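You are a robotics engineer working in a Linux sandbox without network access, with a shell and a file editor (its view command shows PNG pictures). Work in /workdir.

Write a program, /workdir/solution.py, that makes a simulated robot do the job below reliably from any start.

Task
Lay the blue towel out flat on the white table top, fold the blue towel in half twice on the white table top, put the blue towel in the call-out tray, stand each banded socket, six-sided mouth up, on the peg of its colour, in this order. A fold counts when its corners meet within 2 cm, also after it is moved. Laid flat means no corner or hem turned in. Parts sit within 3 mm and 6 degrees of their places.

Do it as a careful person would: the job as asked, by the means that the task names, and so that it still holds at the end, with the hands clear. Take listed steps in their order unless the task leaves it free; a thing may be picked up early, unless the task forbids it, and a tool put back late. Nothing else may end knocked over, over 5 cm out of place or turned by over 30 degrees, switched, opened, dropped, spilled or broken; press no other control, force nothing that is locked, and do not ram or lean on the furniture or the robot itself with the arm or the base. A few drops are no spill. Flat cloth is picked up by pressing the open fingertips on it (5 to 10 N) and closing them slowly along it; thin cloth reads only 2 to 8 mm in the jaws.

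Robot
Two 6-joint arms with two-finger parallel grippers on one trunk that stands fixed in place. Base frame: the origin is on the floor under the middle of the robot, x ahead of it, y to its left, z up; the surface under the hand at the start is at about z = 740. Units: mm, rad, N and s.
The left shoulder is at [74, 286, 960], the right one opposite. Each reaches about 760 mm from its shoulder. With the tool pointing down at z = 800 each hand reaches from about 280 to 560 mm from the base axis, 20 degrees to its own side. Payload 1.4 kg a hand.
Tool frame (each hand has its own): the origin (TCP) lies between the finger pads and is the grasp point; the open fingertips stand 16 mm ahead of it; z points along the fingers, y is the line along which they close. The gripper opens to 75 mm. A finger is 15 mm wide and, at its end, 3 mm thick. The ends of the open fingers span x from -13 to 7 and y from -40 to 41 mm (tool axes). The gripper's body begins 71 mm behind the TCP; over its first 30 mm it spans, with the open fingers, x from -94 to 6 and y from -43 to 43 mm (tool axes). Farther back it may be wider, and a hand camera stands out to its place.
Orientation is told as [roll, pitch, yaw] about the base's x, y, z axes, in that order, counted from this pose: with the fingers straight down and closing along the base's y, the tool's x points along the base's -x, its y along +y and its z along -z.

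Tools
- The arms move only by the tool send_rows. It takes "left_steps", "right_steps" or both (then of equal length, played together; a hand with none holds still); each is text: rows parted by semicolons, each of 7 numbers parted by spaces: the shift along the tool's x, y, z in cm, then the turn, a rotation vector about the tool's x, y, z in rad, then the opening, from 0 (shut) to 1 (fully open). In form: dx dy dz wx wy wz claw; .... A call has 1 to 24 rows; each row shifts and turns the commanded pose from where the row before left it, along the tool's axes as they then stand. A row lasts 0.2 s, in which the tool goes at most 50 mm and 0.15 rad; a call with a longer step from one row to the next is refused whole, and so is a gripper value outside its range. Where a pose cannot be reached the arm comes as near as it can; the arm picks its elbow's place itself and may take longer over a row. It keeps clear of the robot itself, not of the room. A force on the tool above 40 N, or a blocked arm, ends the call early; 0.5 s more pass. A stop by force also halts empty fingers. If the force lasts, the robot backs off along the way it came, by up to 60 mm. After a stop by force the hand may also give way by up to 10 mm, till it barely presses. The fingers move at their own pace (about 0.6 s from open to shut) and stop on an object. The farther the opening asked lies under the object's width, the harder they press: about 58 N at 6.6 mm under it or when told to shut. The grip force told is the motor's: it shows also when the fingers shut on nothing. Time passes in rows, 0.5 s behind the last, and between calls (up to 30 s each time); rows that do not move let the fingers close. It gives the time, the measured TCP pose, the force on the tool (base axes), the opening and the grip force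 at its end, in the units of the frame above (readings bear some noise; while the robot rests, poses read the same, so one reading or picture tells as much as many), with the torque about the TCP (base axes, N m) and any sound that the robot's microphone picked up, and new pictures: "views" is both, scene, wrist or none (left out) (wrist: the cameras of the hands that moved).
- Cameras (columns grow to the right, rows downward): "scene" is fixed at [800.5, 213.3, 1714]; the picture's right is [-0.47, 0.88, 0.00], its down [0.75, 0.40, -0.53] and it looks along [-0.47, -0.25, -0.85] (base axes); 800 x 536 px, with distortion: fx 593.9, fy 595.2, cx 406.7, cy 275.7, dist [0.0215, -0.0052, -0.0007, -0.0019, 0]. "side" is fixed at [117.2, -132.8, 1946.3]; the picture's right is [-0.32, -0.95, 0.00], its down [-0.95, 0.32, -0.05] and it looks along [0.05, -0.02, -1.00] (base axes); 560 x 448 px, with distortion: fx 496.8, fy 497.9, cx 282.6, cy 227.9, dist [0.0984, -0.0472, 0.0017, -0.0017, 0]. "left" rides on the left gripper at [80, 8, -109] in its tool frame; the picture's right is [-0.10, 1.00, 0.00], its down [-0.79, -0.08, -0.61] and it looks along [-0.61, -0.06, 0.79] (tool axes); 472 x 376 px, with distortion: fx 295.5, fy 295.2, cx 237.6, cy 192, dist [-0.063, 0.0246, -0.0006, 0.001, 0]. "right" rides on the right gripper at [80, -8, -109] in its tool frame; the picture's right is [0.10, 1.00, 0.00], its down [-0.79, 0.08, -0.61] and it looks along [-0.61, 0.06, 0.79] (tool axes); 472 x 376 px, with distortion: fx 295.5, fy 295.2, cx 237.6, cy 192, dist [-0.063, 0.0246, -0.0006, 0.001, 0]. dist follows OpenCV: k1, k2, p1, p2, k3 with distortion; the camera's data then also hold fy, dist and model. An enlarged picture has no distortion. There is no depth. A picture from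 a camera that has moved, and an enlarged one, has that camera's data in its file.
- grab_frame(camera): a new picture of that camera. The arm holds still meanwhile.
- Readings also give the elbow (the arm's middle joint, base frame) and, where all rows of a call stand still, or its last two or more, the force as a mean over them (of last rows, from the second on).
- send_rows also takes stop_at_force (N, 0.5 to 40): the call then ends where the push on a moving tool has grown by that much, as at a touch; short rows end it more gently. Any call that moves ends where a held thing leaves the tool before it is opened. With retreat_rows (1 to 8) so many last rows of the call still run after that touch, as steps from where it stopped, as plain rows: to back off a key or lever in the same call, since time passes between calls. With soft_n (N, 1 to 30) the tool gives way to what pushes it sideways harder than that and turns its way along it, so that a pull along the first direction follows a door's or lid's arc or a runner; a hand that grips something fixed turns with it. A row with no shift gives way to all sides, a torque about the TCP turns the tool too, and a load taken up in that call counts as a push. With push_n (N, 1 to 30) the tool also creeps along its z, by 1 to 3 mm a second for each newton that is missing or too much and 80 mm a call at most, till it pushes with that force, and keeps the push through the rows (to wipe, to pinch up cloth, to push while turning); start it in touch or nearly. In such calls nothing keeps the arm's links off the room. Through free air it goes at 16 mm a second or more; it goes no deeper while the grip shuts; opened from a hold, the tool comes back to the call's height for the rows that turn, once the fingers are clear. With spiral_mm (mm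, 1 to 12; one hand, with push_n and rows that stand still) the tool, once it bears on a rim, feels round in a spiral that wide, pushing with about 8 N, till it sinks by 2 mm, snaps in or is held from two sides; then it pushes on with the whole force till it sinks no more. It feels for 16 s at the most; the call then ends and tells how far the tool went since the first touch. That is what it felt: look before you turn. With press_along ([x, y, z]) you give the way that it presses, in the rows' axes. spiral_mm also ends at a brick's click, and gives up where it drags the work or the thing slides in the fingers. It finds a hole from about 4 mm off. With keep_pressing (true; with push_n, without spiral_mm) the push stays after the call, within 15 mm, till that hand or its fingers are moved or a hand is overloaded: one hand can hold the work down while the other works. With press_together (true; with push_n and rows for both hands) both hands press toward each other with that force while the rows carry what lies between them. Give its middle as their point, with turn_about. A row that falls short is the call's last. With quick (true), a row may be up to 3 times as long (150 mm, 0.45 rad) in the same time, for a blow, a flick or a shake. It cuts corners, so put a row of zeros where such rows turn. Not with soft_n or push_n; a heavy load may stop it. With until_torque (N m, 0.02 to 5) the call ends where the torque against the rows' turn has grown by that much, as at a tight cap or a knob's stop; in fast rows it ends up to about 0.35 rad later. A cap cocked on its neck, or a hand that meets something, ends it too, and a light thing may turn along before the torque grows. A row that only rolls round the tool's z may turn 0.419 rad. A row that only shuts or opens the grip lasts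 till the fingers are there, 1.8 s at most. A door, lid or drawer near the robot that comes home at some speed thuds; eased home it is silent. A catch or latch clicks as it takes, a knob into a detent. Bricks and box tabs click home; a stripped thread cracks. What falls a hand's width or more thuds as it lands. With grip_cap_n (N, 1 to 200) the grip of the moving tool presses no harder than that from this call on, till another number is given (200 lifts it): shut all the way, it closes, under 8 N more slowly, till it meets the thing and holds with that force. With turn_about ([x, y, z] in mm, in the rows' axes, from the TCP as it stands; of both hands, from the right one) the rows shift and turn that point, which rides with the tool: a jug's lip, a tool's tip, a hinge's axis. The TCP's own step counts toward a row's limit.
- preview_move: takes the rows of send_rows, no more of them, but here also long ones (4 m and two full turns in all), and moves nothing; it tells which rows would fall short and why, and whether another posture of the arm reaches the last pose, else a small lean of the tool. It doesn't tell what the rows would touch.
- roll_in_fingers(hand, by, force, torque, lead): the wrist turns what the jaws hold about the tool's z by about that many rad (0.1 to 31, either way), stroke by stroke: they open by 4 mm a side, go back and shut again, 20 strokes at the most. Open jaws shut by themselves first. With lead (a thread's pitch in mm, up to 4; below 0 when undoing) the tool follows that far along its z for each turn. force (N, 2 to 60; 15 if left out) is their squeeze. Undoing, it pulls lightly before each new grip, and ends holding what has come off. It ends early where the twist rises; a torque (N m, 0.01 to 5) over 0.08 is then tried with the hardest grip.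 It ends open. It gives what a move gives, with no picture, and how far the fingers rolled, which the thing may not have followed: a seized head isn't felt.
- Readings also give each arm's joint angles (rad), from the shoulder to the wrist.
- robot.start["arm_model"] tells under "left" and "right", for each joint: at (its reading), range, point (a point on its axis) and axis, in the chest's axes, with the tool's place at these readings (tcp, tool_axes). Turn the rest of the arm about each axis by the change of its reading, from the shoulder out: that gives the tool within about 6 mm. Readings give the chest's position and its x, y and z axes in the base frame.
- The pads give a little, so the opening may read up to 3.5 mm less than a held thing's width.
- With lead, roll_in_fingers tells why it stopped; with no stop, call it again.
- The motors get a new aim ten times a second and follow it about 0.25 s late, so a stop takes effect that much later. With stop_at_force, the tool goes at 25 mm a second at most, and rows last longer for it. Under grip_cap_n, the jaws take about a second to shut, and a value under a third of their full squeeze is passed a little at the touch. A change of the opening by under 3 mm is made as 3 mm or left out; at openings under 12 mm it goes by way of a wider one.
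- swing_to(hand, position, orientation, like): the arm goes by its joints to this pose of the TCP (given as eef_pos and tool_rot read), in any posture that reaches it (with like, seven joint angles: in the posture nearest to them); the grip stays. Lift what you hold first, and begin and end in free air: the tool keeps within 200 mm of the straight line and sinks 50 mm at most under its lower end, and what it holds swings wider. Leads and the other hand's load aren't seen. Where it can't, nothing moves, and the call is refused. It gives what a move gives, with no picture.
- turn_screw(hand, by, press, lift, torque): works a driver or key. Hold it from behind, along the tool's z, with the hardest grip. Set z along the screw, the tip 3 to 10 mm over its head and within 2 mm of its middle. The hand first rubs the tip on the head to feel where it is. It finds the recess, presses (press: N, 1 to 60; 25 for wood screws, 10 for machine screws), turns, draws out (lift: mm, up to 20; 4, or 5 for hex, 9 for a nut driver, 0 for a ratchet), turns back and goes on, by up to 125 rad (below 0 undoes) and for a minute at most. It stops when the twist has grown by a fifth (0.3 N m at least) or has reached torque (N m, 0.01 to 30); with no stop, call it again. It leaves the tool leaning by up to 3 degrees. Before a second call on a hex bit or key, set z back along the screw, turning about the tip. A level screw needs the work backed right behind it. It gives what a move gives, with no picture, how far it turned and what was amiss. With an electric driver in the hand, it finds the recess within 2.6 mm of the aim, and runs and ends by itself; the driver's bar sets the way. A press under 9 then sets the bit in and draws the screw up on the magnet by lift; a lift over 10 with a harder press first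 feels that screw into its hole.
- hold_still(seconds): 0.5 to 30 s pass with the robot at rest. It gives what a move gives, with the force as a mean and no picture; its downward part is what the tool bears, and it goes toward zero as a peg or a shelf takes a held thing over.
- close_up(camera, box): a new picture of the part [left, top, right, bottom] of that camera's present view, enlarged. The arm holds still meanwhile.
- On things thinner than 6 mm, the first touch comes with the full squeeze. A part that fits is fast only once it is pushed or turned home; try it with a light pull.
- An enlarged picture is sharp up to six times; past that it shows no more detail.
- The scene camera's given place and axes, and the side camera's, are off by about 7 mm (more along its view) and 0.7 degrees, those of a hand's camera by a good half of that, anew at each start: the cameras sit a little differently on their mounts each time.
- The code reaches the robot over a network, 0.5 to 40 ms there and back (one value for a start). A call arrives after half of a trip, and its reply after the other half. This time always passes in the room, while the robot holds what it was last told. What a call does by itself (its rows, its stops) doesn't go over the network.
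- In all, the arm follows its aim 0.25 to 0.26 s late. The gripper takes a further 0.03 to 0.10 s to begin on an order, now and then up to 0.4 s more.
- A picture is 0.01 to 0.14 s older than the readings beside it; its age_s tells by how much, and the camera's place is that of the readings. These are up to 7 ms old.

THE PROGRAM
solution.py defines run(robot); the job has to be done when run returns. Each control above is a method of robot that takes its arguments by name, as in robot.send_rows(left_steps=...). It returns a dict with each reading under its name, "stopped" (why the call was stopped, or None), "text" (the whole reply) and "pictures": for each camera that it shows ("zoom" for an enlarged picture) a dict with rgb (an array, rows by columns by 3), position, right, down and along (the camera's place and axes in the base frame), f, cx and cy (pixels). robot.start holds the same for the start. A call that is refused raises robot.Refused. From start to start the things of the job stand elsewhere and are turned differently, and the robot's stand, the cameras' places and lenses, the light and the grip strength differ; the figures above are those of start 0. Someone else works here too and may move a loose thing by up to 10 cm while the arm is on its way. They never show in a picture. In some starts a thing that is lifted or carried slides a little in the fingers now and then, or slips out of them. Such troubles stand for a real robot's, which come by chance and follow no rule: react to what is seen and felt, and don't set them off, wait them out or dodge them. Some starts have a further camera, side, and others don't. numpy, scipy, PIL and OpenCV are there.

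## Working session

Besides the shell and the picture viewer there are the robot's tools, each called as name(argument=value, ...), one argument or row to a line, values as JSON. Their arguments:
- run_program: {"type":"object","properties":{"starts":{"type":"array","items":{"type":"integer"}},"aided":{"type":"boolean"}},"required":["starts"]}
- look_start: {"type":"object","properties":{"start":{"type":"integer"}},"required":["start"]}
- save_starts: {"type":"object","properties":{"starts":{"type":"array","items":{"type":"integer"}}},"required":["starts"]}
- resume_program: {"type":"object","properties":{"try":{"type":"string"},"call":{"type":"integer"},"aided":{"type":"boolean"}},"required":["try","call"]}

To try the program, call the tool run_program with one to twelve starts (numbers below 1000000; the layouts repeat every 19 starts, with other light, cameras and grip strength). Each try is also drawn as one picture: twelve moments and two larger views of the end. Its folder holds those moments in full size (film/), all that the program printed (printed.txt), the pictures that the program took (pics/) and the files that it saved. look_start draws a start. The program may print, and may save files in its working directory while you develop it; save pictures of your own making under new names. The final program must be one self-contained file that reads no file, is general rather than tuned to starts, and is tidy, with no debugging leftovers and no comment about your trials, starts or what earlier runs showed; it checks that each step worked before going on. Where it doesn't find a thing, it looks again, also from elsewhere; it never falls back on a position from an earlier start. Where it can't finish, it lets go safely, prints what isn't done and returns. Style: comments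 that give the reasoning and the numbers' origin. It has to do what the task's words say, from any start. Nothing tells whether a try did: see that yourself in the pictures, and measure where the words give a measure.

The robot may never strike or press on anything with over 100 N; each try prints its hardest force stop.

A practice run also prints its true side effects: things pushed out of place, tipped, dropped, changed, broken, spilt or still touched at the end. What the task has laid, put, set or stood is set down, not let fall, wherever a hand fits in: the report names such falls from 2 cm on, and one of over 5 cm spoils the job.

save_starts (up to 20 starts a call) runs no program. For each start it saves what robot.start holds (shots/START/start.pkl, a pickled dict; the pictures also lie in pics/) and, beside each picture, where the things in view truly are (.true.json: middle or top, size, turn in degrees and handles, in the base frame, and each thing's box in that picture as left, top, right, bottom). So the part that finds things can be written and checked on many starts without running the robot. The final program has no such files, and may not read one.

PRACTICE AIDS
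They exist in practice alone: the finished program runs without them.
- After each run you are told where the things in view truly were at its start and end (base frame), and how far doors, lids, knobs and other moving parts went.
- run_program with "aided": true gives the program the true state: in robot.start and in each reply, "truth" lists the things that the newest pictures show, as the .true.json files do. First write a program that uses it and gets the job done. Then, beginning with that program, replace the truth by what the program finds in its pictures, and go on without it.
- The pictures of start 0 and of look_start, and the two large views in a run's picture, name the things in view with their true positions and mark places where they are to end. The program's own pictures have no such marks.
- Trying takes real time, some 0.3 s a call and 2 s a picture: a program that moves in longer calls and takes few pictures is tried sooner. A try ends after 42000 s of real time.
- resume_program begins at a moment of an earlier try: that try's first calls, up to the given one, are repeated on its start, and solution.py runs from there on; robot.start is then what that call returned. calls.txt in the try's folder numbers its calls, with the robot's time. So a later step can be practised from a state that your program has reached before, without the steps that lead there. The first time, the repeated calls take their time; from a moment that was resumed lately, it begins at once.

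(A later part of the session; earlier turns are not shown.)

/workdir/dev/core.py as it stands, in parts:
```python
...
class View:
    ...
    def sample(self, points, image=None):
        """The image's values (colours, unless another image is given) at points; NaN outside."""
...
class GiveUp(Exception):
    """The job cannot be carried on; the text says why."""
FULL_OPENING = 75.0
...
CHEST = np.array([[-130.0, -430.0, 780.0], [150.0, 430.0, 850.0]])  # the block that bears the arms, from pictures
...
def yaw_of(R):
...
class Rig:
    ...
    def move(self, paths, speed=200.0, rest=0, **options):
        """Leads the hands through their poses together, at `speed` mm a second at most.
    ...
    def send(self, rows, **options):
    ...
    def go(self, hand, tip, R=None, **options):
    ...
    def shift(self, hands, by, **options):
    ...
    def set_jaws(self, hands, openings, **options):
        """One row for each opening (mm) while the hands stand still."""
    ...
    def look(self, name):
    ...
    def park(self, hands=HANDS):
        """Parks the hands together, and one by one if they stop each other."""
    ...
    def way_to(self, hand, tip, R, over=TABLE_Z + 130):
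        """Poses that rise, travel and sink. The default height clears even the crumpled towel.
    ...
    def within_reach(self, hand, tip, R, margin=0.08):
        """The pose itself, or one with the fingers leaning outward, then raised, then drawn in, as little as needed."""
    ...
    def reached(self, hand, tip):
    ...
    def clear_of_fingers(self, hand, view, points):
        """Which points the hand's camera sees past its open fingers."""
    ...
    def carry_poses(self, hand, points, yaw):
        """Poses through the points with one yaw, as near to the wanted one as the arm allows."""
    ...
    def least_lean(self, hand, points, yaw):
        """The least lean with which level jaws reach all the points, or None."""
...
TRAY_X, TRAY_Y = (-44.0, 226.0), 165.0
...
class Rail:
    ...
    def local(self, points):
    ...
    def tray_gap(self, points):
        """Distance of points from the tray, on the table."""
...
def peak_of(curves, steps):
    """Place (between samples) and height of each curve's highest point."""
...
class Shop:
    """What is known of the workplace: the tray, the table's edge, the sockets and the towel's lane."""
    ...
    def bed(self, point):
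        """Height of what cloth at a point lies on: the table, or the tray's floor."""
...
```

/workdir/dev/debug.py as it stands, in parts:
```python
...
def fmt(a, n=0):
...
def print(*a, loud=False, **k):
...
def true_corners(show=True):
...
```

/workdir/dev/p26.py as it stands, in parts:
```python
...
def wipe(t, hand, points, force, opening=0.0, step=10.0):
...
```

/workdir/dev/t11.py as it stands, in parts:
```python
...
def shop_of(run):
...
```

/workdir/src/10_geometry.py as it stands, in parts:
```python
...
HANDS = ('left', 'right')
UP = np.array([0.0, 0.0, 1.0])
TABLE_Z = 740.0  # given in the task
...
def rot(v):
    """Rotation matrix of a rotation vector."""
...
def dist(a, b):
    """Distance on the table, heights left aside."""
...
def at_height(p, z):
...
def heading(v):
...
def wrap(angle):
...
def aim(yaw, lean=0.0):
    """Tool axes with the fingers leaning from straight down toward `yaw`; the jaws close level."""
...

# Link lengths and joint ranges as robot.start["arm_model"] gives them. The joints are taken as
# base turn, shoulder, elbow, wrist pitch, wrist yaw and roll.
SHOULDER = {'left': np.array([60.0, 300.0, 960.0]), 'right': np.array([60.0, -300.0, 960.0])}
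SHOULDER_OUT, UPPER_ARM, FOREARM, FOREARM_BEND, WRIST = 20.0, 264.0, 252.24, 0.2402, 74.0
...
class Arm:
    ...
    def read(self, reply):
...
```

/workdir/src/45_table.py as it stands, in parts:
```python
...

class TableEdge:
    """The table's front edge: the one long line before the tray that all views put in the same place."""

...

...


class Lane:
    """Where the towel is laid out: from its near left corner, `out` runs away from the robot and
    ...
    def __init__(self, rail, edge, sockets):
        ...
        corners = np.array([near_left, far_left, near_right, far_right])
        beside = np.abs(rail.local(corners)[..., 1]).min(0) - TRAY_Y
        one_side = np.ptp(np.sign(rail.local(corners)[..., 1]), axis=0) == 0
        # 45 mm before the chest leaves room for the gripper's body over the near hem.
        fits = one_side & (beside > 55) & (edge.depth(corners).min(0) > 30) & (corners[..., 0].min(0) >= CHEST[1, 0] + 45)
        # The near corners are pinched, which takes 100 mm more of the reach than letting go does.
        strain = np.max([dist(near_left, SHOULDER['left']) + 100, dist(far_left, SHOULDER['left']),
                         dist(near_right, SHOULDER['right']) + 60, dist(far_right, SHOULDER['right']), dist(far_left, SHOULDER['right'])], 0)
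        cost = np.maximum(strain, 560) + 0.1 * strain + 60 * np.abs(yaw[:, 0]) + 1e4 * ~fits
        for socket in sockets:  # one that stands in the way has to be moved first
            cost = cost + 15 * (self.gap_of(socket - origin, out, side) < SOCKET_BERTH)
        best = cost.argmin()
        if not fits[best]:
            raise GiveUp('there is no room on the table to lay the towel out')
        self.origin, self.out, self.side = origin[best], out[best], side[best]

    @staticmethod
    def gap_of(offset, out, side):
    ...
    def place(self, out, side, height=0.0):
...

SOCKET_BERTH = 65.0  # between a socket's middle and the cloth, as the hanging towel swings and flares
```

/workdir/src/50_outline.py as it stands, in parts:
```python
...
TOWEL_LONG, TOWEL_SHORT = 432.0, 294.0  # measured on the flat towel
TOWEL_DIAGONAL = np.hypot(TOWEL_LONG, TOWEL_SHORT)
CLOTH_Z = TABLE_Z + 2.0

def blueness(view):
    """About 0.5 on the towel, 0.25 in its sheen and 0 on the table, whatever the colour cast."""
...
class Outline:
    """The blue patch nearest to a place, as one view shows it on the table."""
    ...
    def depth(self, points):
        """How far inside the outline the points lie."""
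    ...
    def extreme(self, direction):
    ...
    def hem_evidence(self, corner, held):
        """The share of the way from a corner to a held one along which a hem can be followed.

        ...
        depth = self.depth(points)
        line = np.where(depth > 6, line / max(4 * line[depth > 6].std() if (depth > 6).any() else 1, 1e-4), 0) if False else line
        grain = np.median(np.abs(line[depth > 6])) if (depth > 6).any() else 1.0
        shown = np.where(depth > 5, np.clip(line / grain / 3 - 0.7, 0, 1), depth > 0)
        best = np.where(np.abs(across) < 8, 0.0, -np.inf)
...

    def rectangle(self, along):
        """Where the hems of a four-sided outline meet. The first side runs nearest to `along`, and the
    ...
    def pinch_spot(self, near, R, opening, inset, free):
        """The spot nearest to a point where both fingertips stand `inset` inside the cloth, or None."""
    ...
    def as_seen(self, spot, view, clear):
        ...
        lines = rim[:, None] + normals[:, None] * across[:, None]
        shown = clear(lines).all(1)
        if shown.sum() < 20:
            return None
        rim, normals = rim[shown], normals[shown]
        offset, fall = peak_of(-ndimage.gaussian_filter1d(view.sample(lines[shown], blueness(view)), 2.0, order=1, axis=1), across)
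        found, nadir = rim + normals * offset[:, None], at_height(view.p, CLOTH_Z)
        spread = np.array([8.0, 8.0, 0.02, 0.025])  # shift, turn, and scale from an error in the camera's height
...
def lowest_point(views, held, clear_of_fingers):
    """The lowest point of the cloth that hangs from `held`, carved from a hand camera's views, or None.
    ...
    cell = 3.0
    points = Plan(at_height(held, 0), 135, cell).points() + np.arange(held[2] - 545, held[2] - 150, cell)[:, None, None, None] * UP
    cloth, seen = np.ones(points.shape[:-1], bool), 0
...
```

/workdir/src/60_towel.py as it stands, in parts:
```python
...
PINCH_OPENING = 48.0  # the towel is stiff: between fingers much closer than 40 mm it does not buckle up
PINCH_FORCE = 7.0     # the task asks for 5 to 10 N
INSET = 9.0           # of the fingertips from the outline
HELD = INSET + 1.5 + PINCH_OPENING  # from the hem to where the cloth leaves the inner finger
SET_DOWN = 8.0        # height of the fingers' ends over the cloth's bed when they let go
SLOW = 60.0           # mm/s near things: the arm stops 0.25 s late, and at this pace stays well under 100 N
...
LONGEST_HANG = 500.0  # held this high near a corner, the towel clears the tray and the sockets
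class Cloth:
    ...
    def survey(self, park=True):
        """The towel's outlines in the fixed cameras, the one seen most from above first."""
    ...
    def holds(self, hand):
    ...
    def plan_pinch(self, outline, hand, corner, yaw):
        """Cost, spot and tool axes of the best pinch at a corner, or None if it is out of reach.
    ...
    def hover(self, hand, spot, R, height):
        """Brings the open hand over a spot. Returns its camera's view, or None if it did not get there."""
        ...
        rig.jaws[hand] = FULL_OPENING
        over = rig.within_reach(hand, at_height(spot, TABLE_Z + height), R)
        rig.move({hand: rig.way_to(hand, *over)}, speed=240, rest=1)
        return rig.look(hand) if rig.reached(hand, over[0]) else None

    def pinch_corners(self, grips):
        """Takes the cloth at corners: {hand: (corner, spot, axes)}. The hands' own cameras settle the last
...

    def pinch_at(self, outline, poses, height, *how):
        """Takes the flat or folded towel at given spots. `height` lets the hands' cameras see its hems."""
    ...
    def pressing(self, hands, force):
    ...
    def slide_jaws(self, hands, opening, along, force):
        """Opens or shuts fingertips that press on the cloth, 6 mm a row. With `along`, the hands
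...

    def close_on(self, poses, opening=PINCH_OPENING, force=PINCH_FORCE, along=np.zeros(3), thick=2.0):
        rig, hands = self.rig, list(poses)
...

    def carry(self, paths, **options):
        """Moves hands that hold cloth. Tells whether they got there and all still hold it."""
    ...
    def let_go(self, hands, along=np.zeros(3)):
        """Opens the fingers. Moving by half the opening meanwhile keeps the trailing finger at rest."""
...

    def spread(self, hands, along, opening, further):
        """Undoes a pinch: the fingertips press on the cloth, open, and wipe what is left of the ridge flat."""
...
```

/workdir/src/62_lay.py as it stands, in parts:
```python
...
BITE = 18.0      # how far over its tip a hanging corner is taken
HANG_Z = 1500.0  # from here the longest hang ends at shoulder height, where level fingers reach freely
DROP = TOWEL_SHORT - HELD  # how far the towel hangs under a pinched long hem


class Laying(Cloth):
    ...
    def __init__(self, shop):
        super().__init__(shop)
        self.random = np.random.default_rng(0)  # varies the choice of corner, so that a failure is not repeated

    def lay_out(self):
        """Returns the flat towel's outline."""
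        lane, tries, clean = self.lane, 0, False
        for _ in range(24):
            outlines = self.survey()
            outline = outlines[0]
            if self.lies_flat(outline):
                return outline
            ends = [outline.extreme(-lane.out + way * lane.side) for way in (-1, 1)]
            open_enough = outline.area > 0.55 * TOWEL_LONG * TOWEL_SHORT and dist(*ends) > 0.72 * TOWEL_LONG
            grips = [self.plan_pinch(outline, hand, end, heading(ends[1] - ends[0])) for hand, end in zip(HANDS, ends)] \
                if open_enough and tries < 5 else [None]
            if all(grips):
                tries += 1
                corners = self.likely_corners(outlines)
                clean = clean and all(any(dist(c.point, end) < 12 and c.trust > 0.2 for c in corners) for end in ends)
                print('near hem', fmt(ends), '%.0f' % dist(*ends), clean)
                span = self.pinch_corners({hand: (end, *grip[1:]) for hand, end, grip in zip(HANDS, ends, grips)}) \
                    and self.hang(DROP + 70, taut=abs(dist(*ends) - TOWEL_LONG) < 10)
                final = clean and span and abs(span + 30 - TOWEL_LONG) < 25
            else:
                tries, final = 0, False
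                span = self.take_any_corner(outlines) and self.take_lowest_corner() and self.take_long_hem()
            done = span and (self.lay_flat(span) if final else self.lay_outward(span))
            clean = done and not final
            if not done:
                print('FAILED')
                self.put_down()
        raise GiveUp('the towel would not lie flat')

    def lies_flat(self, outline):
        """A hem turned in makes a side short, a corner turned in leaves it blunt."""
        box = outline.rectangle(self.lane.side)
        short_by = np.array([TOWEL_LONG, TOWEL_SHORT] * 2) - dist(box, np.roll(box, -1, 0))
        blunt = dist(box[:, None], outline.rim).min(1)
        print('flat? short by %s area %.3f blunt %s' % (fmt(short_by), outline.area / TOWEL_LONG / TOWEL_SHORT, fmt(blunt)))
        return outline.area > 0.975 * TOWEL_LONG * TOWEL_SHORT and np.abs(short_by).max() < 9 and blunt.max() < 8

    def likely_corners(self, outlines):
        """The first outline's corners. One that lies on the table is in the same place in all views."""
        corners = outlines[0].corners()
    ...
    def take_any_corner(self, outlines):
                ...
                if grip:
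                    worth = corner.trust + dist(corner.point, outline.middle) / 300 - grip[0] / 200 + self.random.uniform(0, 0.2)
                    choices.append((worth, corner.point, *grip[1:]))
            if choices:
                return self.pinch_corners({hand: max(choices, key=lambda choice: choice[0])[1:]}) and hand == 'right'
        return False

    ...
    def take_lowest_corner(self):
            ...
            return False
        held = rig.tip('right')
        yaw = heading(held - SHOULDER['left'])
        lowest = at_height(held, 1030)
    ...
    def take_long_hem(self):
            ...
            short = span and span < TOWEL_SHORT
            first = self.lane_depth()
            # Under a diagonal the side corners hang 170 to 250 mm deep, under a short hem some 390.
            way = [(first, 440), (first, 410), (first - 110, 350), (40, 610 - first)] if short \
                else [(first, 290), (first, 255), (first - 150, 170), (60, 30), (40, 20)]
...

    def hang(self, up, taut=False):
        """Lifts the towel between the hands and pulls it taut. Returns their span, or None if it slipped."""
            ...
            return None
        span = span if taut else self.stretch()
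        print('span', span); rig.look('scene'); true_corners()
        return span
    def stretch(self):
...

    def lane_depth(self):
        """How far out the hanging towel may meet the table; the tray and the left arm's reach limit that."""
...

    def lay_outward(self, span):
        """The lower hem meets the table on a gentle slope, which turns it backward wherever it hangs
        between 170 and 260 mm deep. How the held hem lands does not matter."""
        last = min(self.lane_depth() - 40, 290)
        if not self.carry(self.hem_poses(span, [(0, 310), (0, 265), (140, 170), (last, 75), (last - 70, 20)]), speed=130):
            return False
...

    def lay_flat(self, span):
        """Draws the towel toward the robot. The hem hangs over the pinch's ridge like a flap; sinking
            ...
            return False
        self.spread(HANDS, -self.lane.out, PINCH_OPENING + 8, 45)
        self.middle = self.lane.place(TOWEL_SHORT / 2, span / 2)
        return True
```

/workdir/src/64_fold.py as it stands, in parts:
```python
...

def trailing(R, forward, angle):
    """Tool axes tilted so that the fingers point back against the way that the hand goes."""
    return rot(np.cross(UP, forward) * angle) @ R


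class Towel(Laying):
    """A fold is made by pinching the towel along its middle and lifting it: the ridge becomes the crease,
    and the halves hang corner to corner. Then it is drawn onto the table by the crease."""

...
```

View /workdir/tmp/a.png

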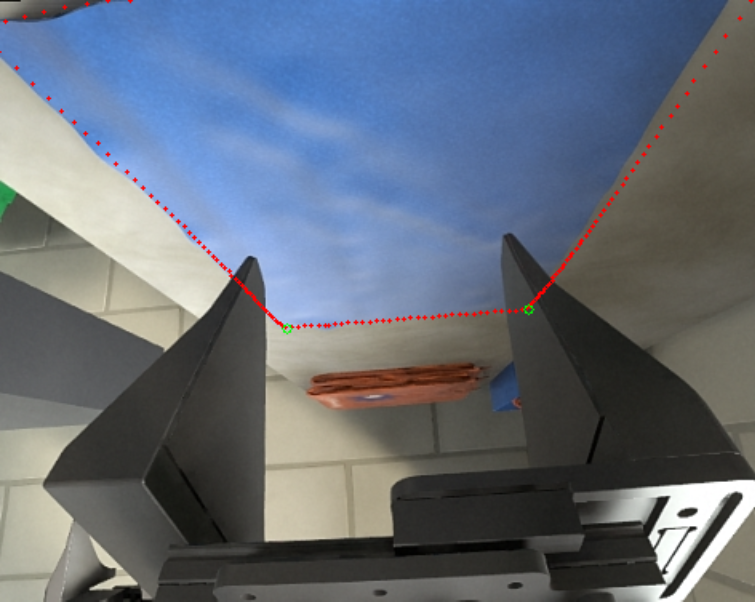

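```bash
cd /workdir && python3 - <<'EOF'
def sub(p, a, b):
    s = open(p).read(); assert s.count(a) == 1, (p, a, s.count(a)); open(p, 'w').write(s.replace(a, b))
def between(p, a, b, new):
    s = open(p).read(); i = s.index(a); j = s.index(b, i) if b else len(s); open(p, 'w').write(s[:i] + new + s[j:])
p = 'src/50_outline.py'
sub(p, '''        line = np.where(depth > 6, line / max(4 * line[depth > 6].std() if (depth > 6).any() else 1, 1e-4), 0) if False else line
        grain = np.median(np.abs(line[depth > 6])) if (depth > 6).any() else 1.0
''', '''        grain = np.median(np.abs(line[depth > 5])) + 1e-6 if (depth > 5).any() else 1.0
''')
sub(p, '''        shown = clear(lines).all(1)
''', '''        shown = clear(lines).all(1) & (dist(rim, view.p) < 1.8 * (view.p[2] - CLOTH_Z))  # flatter sights are too unsure
''')
sub(p, '''        offset, fall = peak_of(-ndimage.gaussian_filter1d(view.sample(lines[shown], blueness(view)), 2.0, order=1, axis=1), across)
''', '''        profiles = np.nan_to_num(view.sample(lines[shown], blueness(view)))
        offset, fall = peak_of(-ndimage.gaussian_filter1d(profiles, 2.0, order=1, axis=1), across)
''')
p = 'src/45_table.py'
between(p, '        beside = np.abs(rail.local', '        best = cost.argmin()', '''        beside = np.abs(rail.local(corners)[..., 1]).min(0) - TRAY_Y
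        one_side = np.ptp(np.sign(rail.local(corners)[..., 1]), axis=0) == 0
        # The gripper's body needs 45 mm before the chest; the hem between the hands needs less.
        passing = origin + side * np.clip((CHEST[0, 1] - y) / side[:, 1:2], 0, TOWEL_DIAGONAL)
        fits = one_side & (beside > 45) & (edge.depth(corners).min(0) > 30) & (passing[:, 0] > CHEST[1, 0] + 15)
        # Held up, the towel may meet the table as far out as the tray and the left arm's 725 mm allow.
        runs = np.arange(TOWEL_SHORT, LONGEST_RUN, 5)[:, None, None]
        depths = TOWEL_SHORT + 5 * np.cumprod((rail.tray_gap(origin + runs * out) > 25)
                                              & (dist(origin + runs * out + 15 * side, SHOULDER['left']) < 725), 0).sum(0)
        # The near corners are pinched, which takes 100 mm more of the reach than letting go does.
        strain = np.max([dist(near_left, SHOULDER['left']) + 100, dist(far_left, SHOULDER['left']),
                         dist(near_right, SHOULDER['right']) + 60, dist(far_right, SHOULDER['right']), dist(far_left, SHOULDER['right'])], 0)
        cost = np.maximum(strain, 560) + 0.1 * strain - depths + 60 * np.abs(yaw[:, 0]) + 1e4 * ~fits
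        for socket in sockets:  # one that stands in the way has to be moved first
            cost = cost + 8 * (self.gap_of(socket - origin, out, side) < SOCKET_BERTH)
''')
sub(p, "self.origin, self.out, self.side = origin[best], out[best], side[best]", "self.origin, self.out, self.side, self.depth = origin[best], out[best], side[best], depths[best]")
sub(p, '''SOCKET_BERTH = 65.0  # between a socket's middle and the cloth, as the hanging towel swings and flares
''', '')
sub(p, '''class TableEdge:''', '''SOCKET_BERTH = 65.0  # between a socket's middle and the cloth, as the hanging towel swings and flares
LONGEST_RUN = 410.0  # the towel's width, and some 110 mm over which it is drawn smooth


class TableEdge:''')
p = 'src/60_towel.py'
sub(p, '''        over = rig.within_reach(hand, at_height(spot, TABLE_Z + height), R)
''', '''        over = rig.within_reach(hand, at_height(spot, TABLE_Z) + height * R[:, 2] / R[2, 2], R)
''')
between(p, '    def pinch_corners(', '    def pinch_at(', '''    def aim_at_corner(self, hand, corner, spot, R, opening, inset):
        """The hand's own camera settles the last millimetres. None if the towel no longer lies as it was seen."""
        view = self.hover(hand, spot, R, 65)
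        near = view and Outline(view, spot, 130, self.shop.rail.covers, least_area=1200)
        exact = near.pinch_spot(corner, R, opening, inset, self.shop.free_for_fingers) if near and near.found else None
        if exact is None or dist(exact, spot) > 30:
            return None
        return self.rig.within_reach(hand, at_height(exact, self.shop.bed(exact)), R, margin=0.02)

    def pinch_corners(self, grips):
        """Takes the cloth at corners: {hand: (corner, spot, axes)}."""
        for opening, inset in ((PINCH_OPENING, INSET), (PINCH_OPENING + 8, INSET + 5)):
            poses = {}
            for hand in [hand for hand in grips if not self.holds(hand)]:
                poses[hand] = self.aim_at_corner(hand, *grips[hand], opening, inset)
                if poses[hand] is None:
                    return False
            if not poses or self.close_on(poses, opening):
                return True
        return False

''')
between(p, '    def close_on(', '    def carry(', '''    def touch_down(self, poses, opening, force, thick=2.0):
        rig, hands = self.rig, list(poses)
        rig.jaws.update({hand: opening for hand in hands})
        for height, speed in ((45, 150), (thick + 12, SLOW), (thick + 5, SLOW)):  # each step makes good what the last one fell short of
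            goals = {hand: [(spot + height * UP, R)] for hand, (spot, R) in poses.items()}
            if rig.move(goals, speed=speed)['stopped'] or not all(rig.reached(hand, goals[hand][0][0]) for hand in hands):
                return False
        for hand in hands:
            rig.set_jaws(hand, [opening] * 8, **self.pressing([hand], force))
        return True

    def close_on(self, poses, opening=PINCH_OPENING, force=PINCH_FORCE, along=np.zeros(3), thick=2.0):
        if not self.touch_down(poses, opening, force, thick):
            return False
        self.slide_jaws(list(poses), 0, along, force)
        return self.carry({hand: [(at_height(self.rig.tip(hand), spot[2] + 25 + thick), R)] for hand, (spot, R) in poses.items()}, speed=100)

''')
between(p, '    def spread(', None, '''    def wipe(self, steps):
        """Both hands press lightly on the near corners and draw them toward the robot and apart.

        A step is (toward, apart, opening). Pressing harder, the fingertips would stick to the table.
        """
        rig, lane = self.rig, self.lane
        rig.jaws.update({hand: steps[-1][2] for hand in HANDS})
        rig.send({hand: [np.r_[rig.axes(hand).T @ (way * apart * lane.side - near * lane.out) / 10, 0, 0, 0, gap / FULL_OPENING]
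                         for near, apart, gap in steps] for hand, way in zip(HANDS, (-1, 1))}, **self.pressing(HANDS, WIPE_FORCE))
        rig.shift(HANDS, UP * 60, speed=120)

    def put_down(self):
        """Draws whatever is still held onto the lane in a line, so that nothing falls and no heap forms."""
        rig, lane = self.rig, self.lane
        hands = [hand for hand in HANDS if self.holds(hand)]
        rig.park([hand for hand in HANDS if hand not in hands])
        paths = {}
        for hand in hands:
            tip, way = rig.tip(hand), []
            if tip[2] > TABLE_Z + 60 or lane.gap(tip) > 30:
                side = np.clip((tip - lane.origin) @ lane.side, 15, TOWEL_LONG)
                first, last = (side, side) if len(hands) == 2 else (60, 400) if hand == 'right' else (120, 15)
                high = max(tip[2] - TABLE_Z, 220) if lane.gap(tip) < 30 else max(tip[2] - TABLE_Z, LONGEST_HANG)
                way = [at_height(tip, TABLE_Z + high), lane.place(240, first, high), lane.place(240, first, min(high, 380))]
                tip = lane.place(60, last)
            paths[hand] = rig.carry_poses(hand, way + [at_height(tip, CLOTH_Z + 2 * SET_DOWN)], yaw_of(rig.axes(hand)))
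        if hands:
            self.carry(paths, speed=150)
            self.let_go(hands)
            self.middle = lane.place(TOWEL_SHORT / 2, TOWEL_LONG / 2)

    def hem_poses(self, span, way, left_way=None):
        """Poses that lead the hem between the hands along (out, up) over the lane; the left end may lag."""
        rig, lane, inset = self.rig, self.lane, 15.0
        line = rig.tip('right') - rig.tip('left')
        turn = wrap(heading(lane.side) - heading(line)) if dist(line, [0, 0]) > 150 else 0.0
        left_way = left_way or way
        sides = np.sqrt(span ** 2 - (np.subtract(way, left_way) ** 2).sum(1))
        return {'left': rig.carry_poses('left', [lane.place(out, inset, up) for out, up in left_way], heading(lane.side)),
                'right': rig.carry_poses('right', [lane.place(out, inset + side, up) for (out, up), side in zip(way, sides)],
                                         yaw_of(rig.axes('right')) + turn)}
''')
sub(p, '''INSET = 9.0  ''', '''WIPE_FORCE = 2.5      # enough to draw the whole towel along
INSET = 9.0  ''')
p = 'src/62_lay.py'
between(p, '    def lay_out(self):', '    def likely_corners(', '''    def lay_out(self):
        """Returns the flat towel's outline."""
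        lane, tries, last = self.lane, 0, None
        while not self.shop.out_of_time():
            outlines = self.survey()
            outline = outlines[0]
            near_good, far_good = self.good_hems(outline)
            if near_good and far_good:
                return outline
            ends = [outline.extreme(-lane.out + way * lane.side) for way in (-1, 1)]
            if last == 'inward' and far_good and outline.area > 0.86 * TOWEL_AREA:
                self.smooth_near_hem(outline, ends)
                last = 'wiped'
                continue
            open_enough = outline.area > 0.55 * TOWEL_AREA and dist(*ends) > 0.72 * TOWEL_LONG
            grips = [self.plan_pinch(outline, hand, end, heading(ends[1] - ends[0])) for hand, end in zip(HANDS, ends)] \\
                if open_enough and tries < 3 else [None]
            if all(grips):
                corners = self.likely_corners(outlines)
                sharp = all(any(dist(c.point, end) < 12 and c.trust > 0.2 for c in corners) for end in ends)
                print('near hem', fmt(ends), '%.0f' % dist(*ends), last, sharp)
                span = self.pinch_corners({hand: (end, *grip[1:]) for hand, end, grip in zip(HANDS, ends, grips)}) \\
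                    and self.hang(DROP + 70, taut=abs(dist(*ends) - TOWEL_LONG) < 8)
                whole_hem = span and abs(span + 2 * GRIP_INSET - TOWEL_LONG) < 25
                tries += 0.5 if whole_hem else 1
                last = 'inward' if whole_hem and (last == 'outward' or last == 'wiped' and sharp and far_good) else 'outward'
            else:
                tries, last = 0, 'outward'
                span = self.take_any_corner(outlines) and self.take_lowest_corner() and self.take_long_hem()
            print('LAY', last, span)
            if not (span and (self.lay_inward(span) if last == 'inward' else self.lay_outward(span))):
                last = None
                self.put_down()
        raise GiveUp('the towel would not lie flat')

    def good_hems(self, outline):
        """Whether the near part and the far hem lie flat. A hem turned in makes a side short,
        a corner turned in leaves it blunt."""
        box = outline.rectangle(self.lane.side)
        short_by = np.array([TOWEL_LONG, TOWEL_SHORT] * 2) - dist(box, np.roll(box, -1, 0))
        blunt = dist(box[:, None], outline.rim).min(1)
        print('flat? short by %s area %.3f blunt %s' % (fmt(short_by), outline.area / TOWEL_AREA, fmt(blunt)))
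        return (outline.area > 0.975 * TOWEL_AREA and np.abs(short_by).max() < 9 and blunt[:2].max() < 8,
                abs(short_by[2]) < 11 and blunt[2:].max() < 8)

    def smooth_near_hem(self, outline, ends):
        """Wipes out what the pinches have left of their ridges. Near the chest, the fingers tilt to stay clear of it."""
        rig, lane, poses = self.rig, self.lane, {}
        room = min(self.shop.edge.depth(ends).min() - 10, 35)
        for hand, end in zip(HANDS, ends):
            spot = outline.pinch_spot(end, aim(heading(lane.side)), 0, INSET, self.shop.free_for_fingers)
            if spot is None:
                return
            axes = [trailing(aim(heading(lane.side), lean), lane.out, tilt) for lean in np.arange(0, 0.85, 0.1) for tilt in (0, 0.2, 0.4)]
            R = next((R for R in axes if all(rig.room(hand, spot - step * lane.out, R) > 0.06 for step in (0, room))), None)
            poses[hand] = None if R is None else self.aim_at_corner(hand, end, spot, R, 0, INSET - 2)
            if poses[hand] is None:
                return
        if self.touch_down(poses, 0.0, WIPE_FORCE):
            self.wipe([(max(room, 0) / 8, 2.5, 0)] * 8)

''')
sub(p, '''                    worth = corner.trust + dist(corner.point, outline.middle) / 300 - grip[0] / 200 + self.random.uniform(0, 0.2)
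''', '''                    known = self.known_corner is not None and dist(corner.point, self.known_corner) < 45
                    worth = corner.trust + known + dist(corner.point, outline.middle) / 300 - grip[0] / 200 + self.random.uniform(0, 0.2)
''')
sub(p, '''            if choices:
                return self.pinch''', '''            if choices:
                self.known_corner = None
                return self.pinch''')
sub(p, '''        self.random = np''', '''        self.known_corner = None
        self.random = np''')
between(p, "        held = rig.tip('right')\n        yaw = heading(held - SHOULDER['left'])", '    def hang(', '''        yaw = heading(place - SHOULDER['left'])
        lowest = at_height(place, TIP_Z)
        for _ in range(4):
            rig.jaws['left'] = FULL_OPENING
            held, views = rig.tip('right'), []
            for turn, back in ((0, 220), (-0.6, 190), (0.5, 190), (0, 90)):
                R = aim(yaw + turn, 1.5 if back > 100 else 1.6 + max(lowest[2] - 1020, 0) / 550)
                rig.move({'left': rig.way_to('left', lowest - back * R[:, 2], R)}, speed=240, rest=2)
                views.append(rig.look('left'))
                if turn >= 0:
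                    lowest = lowest_point(views, held, lambda view, points: rig.clear_of_fingers('left', view, points))
                if lowest is None or not self.holds('right'):
                    return False
                if lowest[2] > TIP_Z + 90 and held[2] > HANG_Z - 30:  # a short hang is lowered to the left hand
                    self.carry({'right': [(held - min(lowest[2] - TIP_Z, 200) * UP, rig.axes('right'))]}, speed=150)
                    lowest = at_height(place, TIP_Z)
                    break
            else:
                print('lowest', fmt(lowest)); true_corners()
                rig.go('left', lowest + BITE * UP + 26 * R[:, 2], R, speed=100, rest=1)
                rig.set_jaws('left', [50, 25, 0, 0, 0])
                if self.holds('left'):
                    return True
                rig.jaws['left'] = FULL_OPENING
                rig.shift('left', -130 * R[:, 2])
        return False

    def take_long_hem(self):
        """The left hand keeps its corner while the right one moves to the other end of its long hem.

        Held by a diagonal, the towel lies down as two triangles. The long hem must be the upper
        one's, since what lies on a hem stays draped over it when it is lifted; laying the towel
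        outward instead puts the other triangle on top. Returns the hands' span.
        """
        rig, lane = self.rig, self.lane
        span = self.hang(DROP + 100)
        # Under a diagonal the side corners hang 170 to 250 mm deep.
        if not (span and self.carry(self.hem_poses(span, [(lane.depth, 290), (lane.depth, 255), (lane.depth - 150, 170), (60, 30), (40, 20)]), speed=130)):
            return None
        self.middle = lane.place(TOWEL_SHORT / 2, span / 2)
        outline, corner = self.free_hem_end(0.8)
        if corner is None and span > 400:
            if not (self.carry(self.hem_poses(span, [(60, 200), (15, 290)]), speed=170)
                    and self.carry(self.hem_poses(span, [(15, 255), (170, 165), (300, 30), (320, 20)],
                                                  [(15, 255), (110, 190), (150, 110), (150, 100)]), speed=130)):
                return None
            self.let_go(['right'])
            rig.park(['right'])
            outline, corner = self.free_hem_end(0.5)
        else:
            self.let_go(['right'])
        grip = corner is not None and self.plan_pinch(outline, 'right', corner, heading(corner - rig.tip('left')))
        if grip and self.pinch_corners({'right': (corner, *grip[1:])}):
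            return self.hang(DROP + 130)
        # The kept corner is a true one. Hung from that next time, the towel comes down by a diagonal.
        if self.carry({'left': rig.carry_poses('left', [lane.place(70, 0, 2 * SET_DOWN)], heading(lane.side))}, speed=100):
            self.known_corner = rig.tip('left')
            self.let_go(['left'])
        return None

    def free_hem_end(self, evidence):
        """An outline and the corner in it from which a long hem runs uncovered to the left hand, or None."""
        held, other = self.rig.tip('left'), self.rig.tip('right')
        outlines = self.survey(park=False)
        choices = [(outline.hem_evidence(corner.point, held), corner.trust, outline, corner.point)
                   for outline in outlines for corner in outline.corners()
                   if 0.75 < np.linalg.norm(corner.point - held) / TOWEL_LONG < 1.03 and dist(corner.point, other) > 150]
        print('hem ends', ' '.join('%s %.2f %.2f' % (fmt(c[3]), c[0], c[1]) for c in choices))
        choices = [choice for choice in choices if choice[0] > evidence]
        return max(choices, key=lambda choice: choice[0] + choice[1] / 2)[2:] if choices else (None, None)

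''')
sub(p, '''        span = span if taut else self.stretch()
''', '''        if not all(rig.reached(hand, ends[hand][0][0]) for hand in HANDS) and not self.carry(ends):
            return None
        span = span if taut else self.stretch()
''')
between(p, '    def lane_depth(', '    def lay_outward(', '')
sub(p, "last = min(self.lane_depth() - 40, 290)", "last = min(self.lane.depth - 40, 290)")
sub(p, "[(0, 310), (0, 265), (140, 170), (last, 75)", "[(10, 310), (10, 265), (145, 170), (last, 75)")
sub(p, "def lay_flat(self, span):", "def lay_inward(self, span):")
sub(p, '''        first = self.lane_depth()
        last = max(first - 300, 65)
''', '''        first = self.lane.depth
        last = max(first - 290, 70)
''')
sub(p, '''        self.spread(HANDS, -self.lane.out, PINCH_OPENING + 8, 45)
''', '''        # The fingertips press on the cloth and open, the trailing ones at rest; then they wipe the ridge flat.
        opening = PINCH_OPENING + 8
        self.rig.set_jaws(HANDS, [0] * 8, **self.pressing(HANDS, WIPE_FORCE + 0.5))
        self.wipe([(opening / 16, 0, opening * k / 8) for k in range(1, 9)] + [(5, 1.5, opening)] * 8)
''')
sub(p, '''DROP = TOWEL_SHORT - HELD''', '''TIP_Z = 1030.0
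GRIP_INSET = 19.0  # from a side hem to the middle of the pinch
DROP = TOWEL_SHORT - HELD''')
sub(p, '''HANG_Z = 1500.0  # from here the longest hang ends at shoulder height, where level fingers reach freely
TIP_Z = 1030.0
''', '''TIP_Z = 1030.0   # just over the shoulders, where level fingers reach freely
HANG_Z = 1500.0  # from here the longest hang ends at TIP_Z
''')
sub('src/50_outline.py', "CLOTH_Z = TABLE_Z + 2.0", "TOWEL_AREA = TOWEL_LONG * TOWEL_SHORT\nCLOTH_Z = TABLE_Z + 2.0")
sub('src/50_outline.py', "held[2] - 150, cell)", "held[2] - 110, cell)")
# trailing() is needed earlier now
p = 'src/64_fold.py'
between(p, 'def trailing(', 'class Towel', '')
sub('src/10_geometry.py', '''

# Link lengths and joint ranges''', '''

def trailing(R, forward, angle):
    """Tool axes tilted so that the fingers point back against the way that the hand goes."""
    return rot(np.cross(UP, forward) * angle) @ R


# Link lengths and joint ranges''')
EOF
./build.sh dev/p26.py; cd dev; cat > t20.py <<'EOF'
from t11 import *
import time
for run in ['017_start%d' % k for k in (0, 2, 3, 4, 5, 11, 14, 17)] + ['051_start7', '051_start12', '051_start18']:
    rig, shop = shop_of(run); L = shop.lane = Lane(shop.rail, shop.edge, shop.sockets.values()); t0 = time.time()
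    lean = [rig.least_lean('left', [L.place(o, 18), L.place(o, 18, 90)], heading(L.side)) for o in (140, 170, 200)]
    far = L.place(L.depth, 15, 260); p = rig.carry_poses('left', [far], heading(L.side))[0]
    t = Towel(shop)
    print(run, 'lane', fmt(L.origin), fmt(L.out, 2), L.depth, 'leans', lean and fmt([-1 if l is None else l for l in lean], 2), 'far miss', fmt(p[0] - far), 'lean %.2f' % np.arccos(-p[1][2, 2]), 'in way', sum(L.gap(s) < SOCKET_BERTH for s in shop.sockets.values()), '%.0fs' % (time.time() - t0))
EOF
python3 t20.py 2>&1 | grep -v '^way onto'
```

```text
017_start0 lane [195,-130,742] [1.0,0.0,0.0] 414.0 leans [0.25,0.3,0.4] far miss [0,0,0] lean 1.10 in way 2 2s
017_start2 lane [205,0,742] [1.0,0.0,0.0] 414.0 leans [0.0,0.0,0.0] far miss [0,0,0] lean 0.85 in way 0 3s
017_start3 lane [195,-180,742] [1.0,-0.1,0.0] 364.0 leans [0.5,0.6,-1.0] far miss [0,0,0] lean 1.20 in way 0 3s
017_start4 lane [215,0,742] [1.0,0.0,0.0] 414.0 leans [0.0,0.0,0.0] far miss [0,0,0] lean 0.85 in way 0 3s
017_start5 lane [195,-250,742] [1.0,0.0,0.0] 324.0 leans [0.7,0.75,-1.0] far miss [0,0,0] lean 1.20 in way 0 3s
017_start11 lane [195,0,742] [1.0,0.0,0.0] 414.0 leans [0.0,0.0,0.0] far miss [0,0,0] lean 0.80 in way 0 2s
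017_start14 lane [195,0,742] [1.0,0.0,0.0] 414.0 leans [0.0,0.0,0.0] far miss [0,0,0] lean 0.80 in way 0 2s
017_start17 lane [195,-140,742] [1.0,0.05,0.0] 414.0 leans [0.25,0.3,0.4] far miss [0,0,0] lean 1.05 in way 1 5s
051_start7 lane [195,-170,742] [1.0,-0.1,0.0] 359.0 leans [0.45,0.55,-1.0] far miss [0,0,0] lean 1.15 in way 0 3s
051_start12 lane [195,0,742] [1.0,0.0,0.0] 414.0 leans [0.0,0.0,0.0] far miss [0,0,0] lean 0.80 in way 0 3s
051_start18 lane [195,0,742] [1.0,0.0,0.0] 414.0 leans [0.0,0.0,0.0] far miss [0,0,0] lean 0.80 in way 0 3s
```

```bash
cd /workdir
python3 - <<'EOF'
import json,glob
t=json.load(open('/workdir/shots/0/pics/000_scene.true.json'))
for x in (t if isinstance(t,list) else t.get('things',t)):
    if 'red banded' in str(x) or 'peg' in str(x) or 'tray' in str(x): print(x)
EOF
ls runs | head -12; ls runs/002*/ runs/003*/ 2>/dev/null | head -30
```

```text
{'name': 'call-out tray', 'top': [479.0, 80.0, 744.0], 'size': [316.0, 190.0], 'yaw': -90.0}
{'name': 'red banded socket', 'centre': [203.0, -159.0, 755.0], 'size': [17.0, 17.0, 30.0], 'yaw': -57.0, 'tilt': 0, 'foot_top_z': [740.0, 770.0], 'box': [373, 221, 383, 236]}
{'name': 'call-out tray', 'centre': [445.0, 80.0, 754.0], 'size': [330.0, 270.0, 28.0], 'yaw': -90.0, 'tilt': 0, 'foot_top_z': [740.0, 768.0], 'box': [310, 285, 550, 502]}
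002_start2
003_start2
004_start2
005_start2
006_start0
006_start1
007_start2
008_start1
008_start12
008_start2
008_start3
008_start5
runs/002_start2/:
calls.txt
film
film.png
pics
printed.txt
solution.py

runs/003_start2/:
calls.txt
film
film.png
pics
printed.txt
solution.py
```

```bash
cd /workdir/runs && python3 ../dev/m.py ../tmp/a.png 3 630 051_start12/v003_scene.png 051_start12/v004_side.png 051_start12/v006_left.png 051_start5/v003_scene.png 051_start17/v003_scene.png 051_start17/v006_left.png; python3 - <<'EOF'
import json
for n in range(19):
    d={}
    for cam in ('scene','side','left','right'):
        try: t=json.load(open('/workdir/shots/%d/pics/000_%s.true.json'%(n,cam)))
        except: continue
        for x in (t if isinstance(t,list) else t.get('things',t)):
            if 'socket' in x['name']: d[x['name'].split()[0]]=x
    print(n, ' '.join('%s%d,%d%s'%(k[:2] if k!='black' else 'bk',*v['centre'][:2],'' if v['tilt']==0 else 'T%s'%v['tilt']) for k,v in d.items()))
EOF
```

```text
0 re203,-159 bl264,17 gr253,-31 ye247,-96 pu213,262 or261,158 wh242,60 bk262,109 pi190,132
1 re251,128 bl233,-102 gr263,217 ye205,182 pu267,45 or230,-203 wh200,98 bk190,-6 pi207,271
2 re196,151 bl246,448 gr198,424 ye247,384 pu266,524 or204,477 wh264,282 bk192,309 pi246,113
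3 re345,3 bl443,-1 gr470,32 ye523,68 pu385,51 or580,205 wh621,240 bk549,114 pi533,174
4 re276,334 bl195,447 gr250,545 ye189,522 pu280,279 or253,83 wh270,443 bk212,318 pi200,257
5 re553,61 bl471,-11 gr590,155 ye518,34 pu450,35 or547,113 wh410,-40 bk384,-80 pi602,74
6 re250,149 bl237,321 gr220,417 ye243,358 pu231,562 or268,544 wh197,373 bk208,74 pi257,270
7 re430,8 bl424,-40 gr297,-60 ye515,65 pu566,163 or576,218 wh487,116 bk262,-85 pi656,210
8 re274,-65 bl248,-102 gr271,199 ye279,133 pu241,-177 or200,219 wh224,-25 bk199,87 pi265,81
9 re432,4 bl461,91 gr539,146 ye312,-94 pu425,56 or572,200 wh496,60 bk359,-9 pi478,146
10 re410,-4 bl365,-23 gr517,54 ye438,93 pu545,158 or607,224 wh325,-64 bk715,189 pi628,180
11 re186,226 bl188,301 gr267,415 ye253,507 pu233,207 or184,567 wh208,497 bk271,333 pi261,458
12 re198,245 bl268,368 gr260,501 ye227,341 pu256,294 or275,412 wh226,136 bk210,528 pi220,445
13 re608,201 bl469,46 gr338,-8 ye526,123 pu464,126 or631,239 wh596,149 bk512,65 pi541,192
14 re282,381 bl236,185 gr286,451 ye260,523 pu221,355 or205,489 wh279,252 bk271,333 pi202,409
15 re272,468 bl237,223 gr232,360 ye271,330 pu200,59 or213,506 wh231,300 bk272,516 pi204,450
16 re372,-124 bl275,-54 gr198,134 ye234,84 pu194,37 or192,187 wh213,-64 bk197,243 pi276,186
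17 re253,41 bl278,-74 gr230,132 ye274,-8 pu225,-157 or199,216 wh270,86 bk190,113 pi250,256
18 re213,310 bl194,202 gr208,358 ye263,506 pu242,582 or277,432 wh254,385 bk270,276 pi215,156
```

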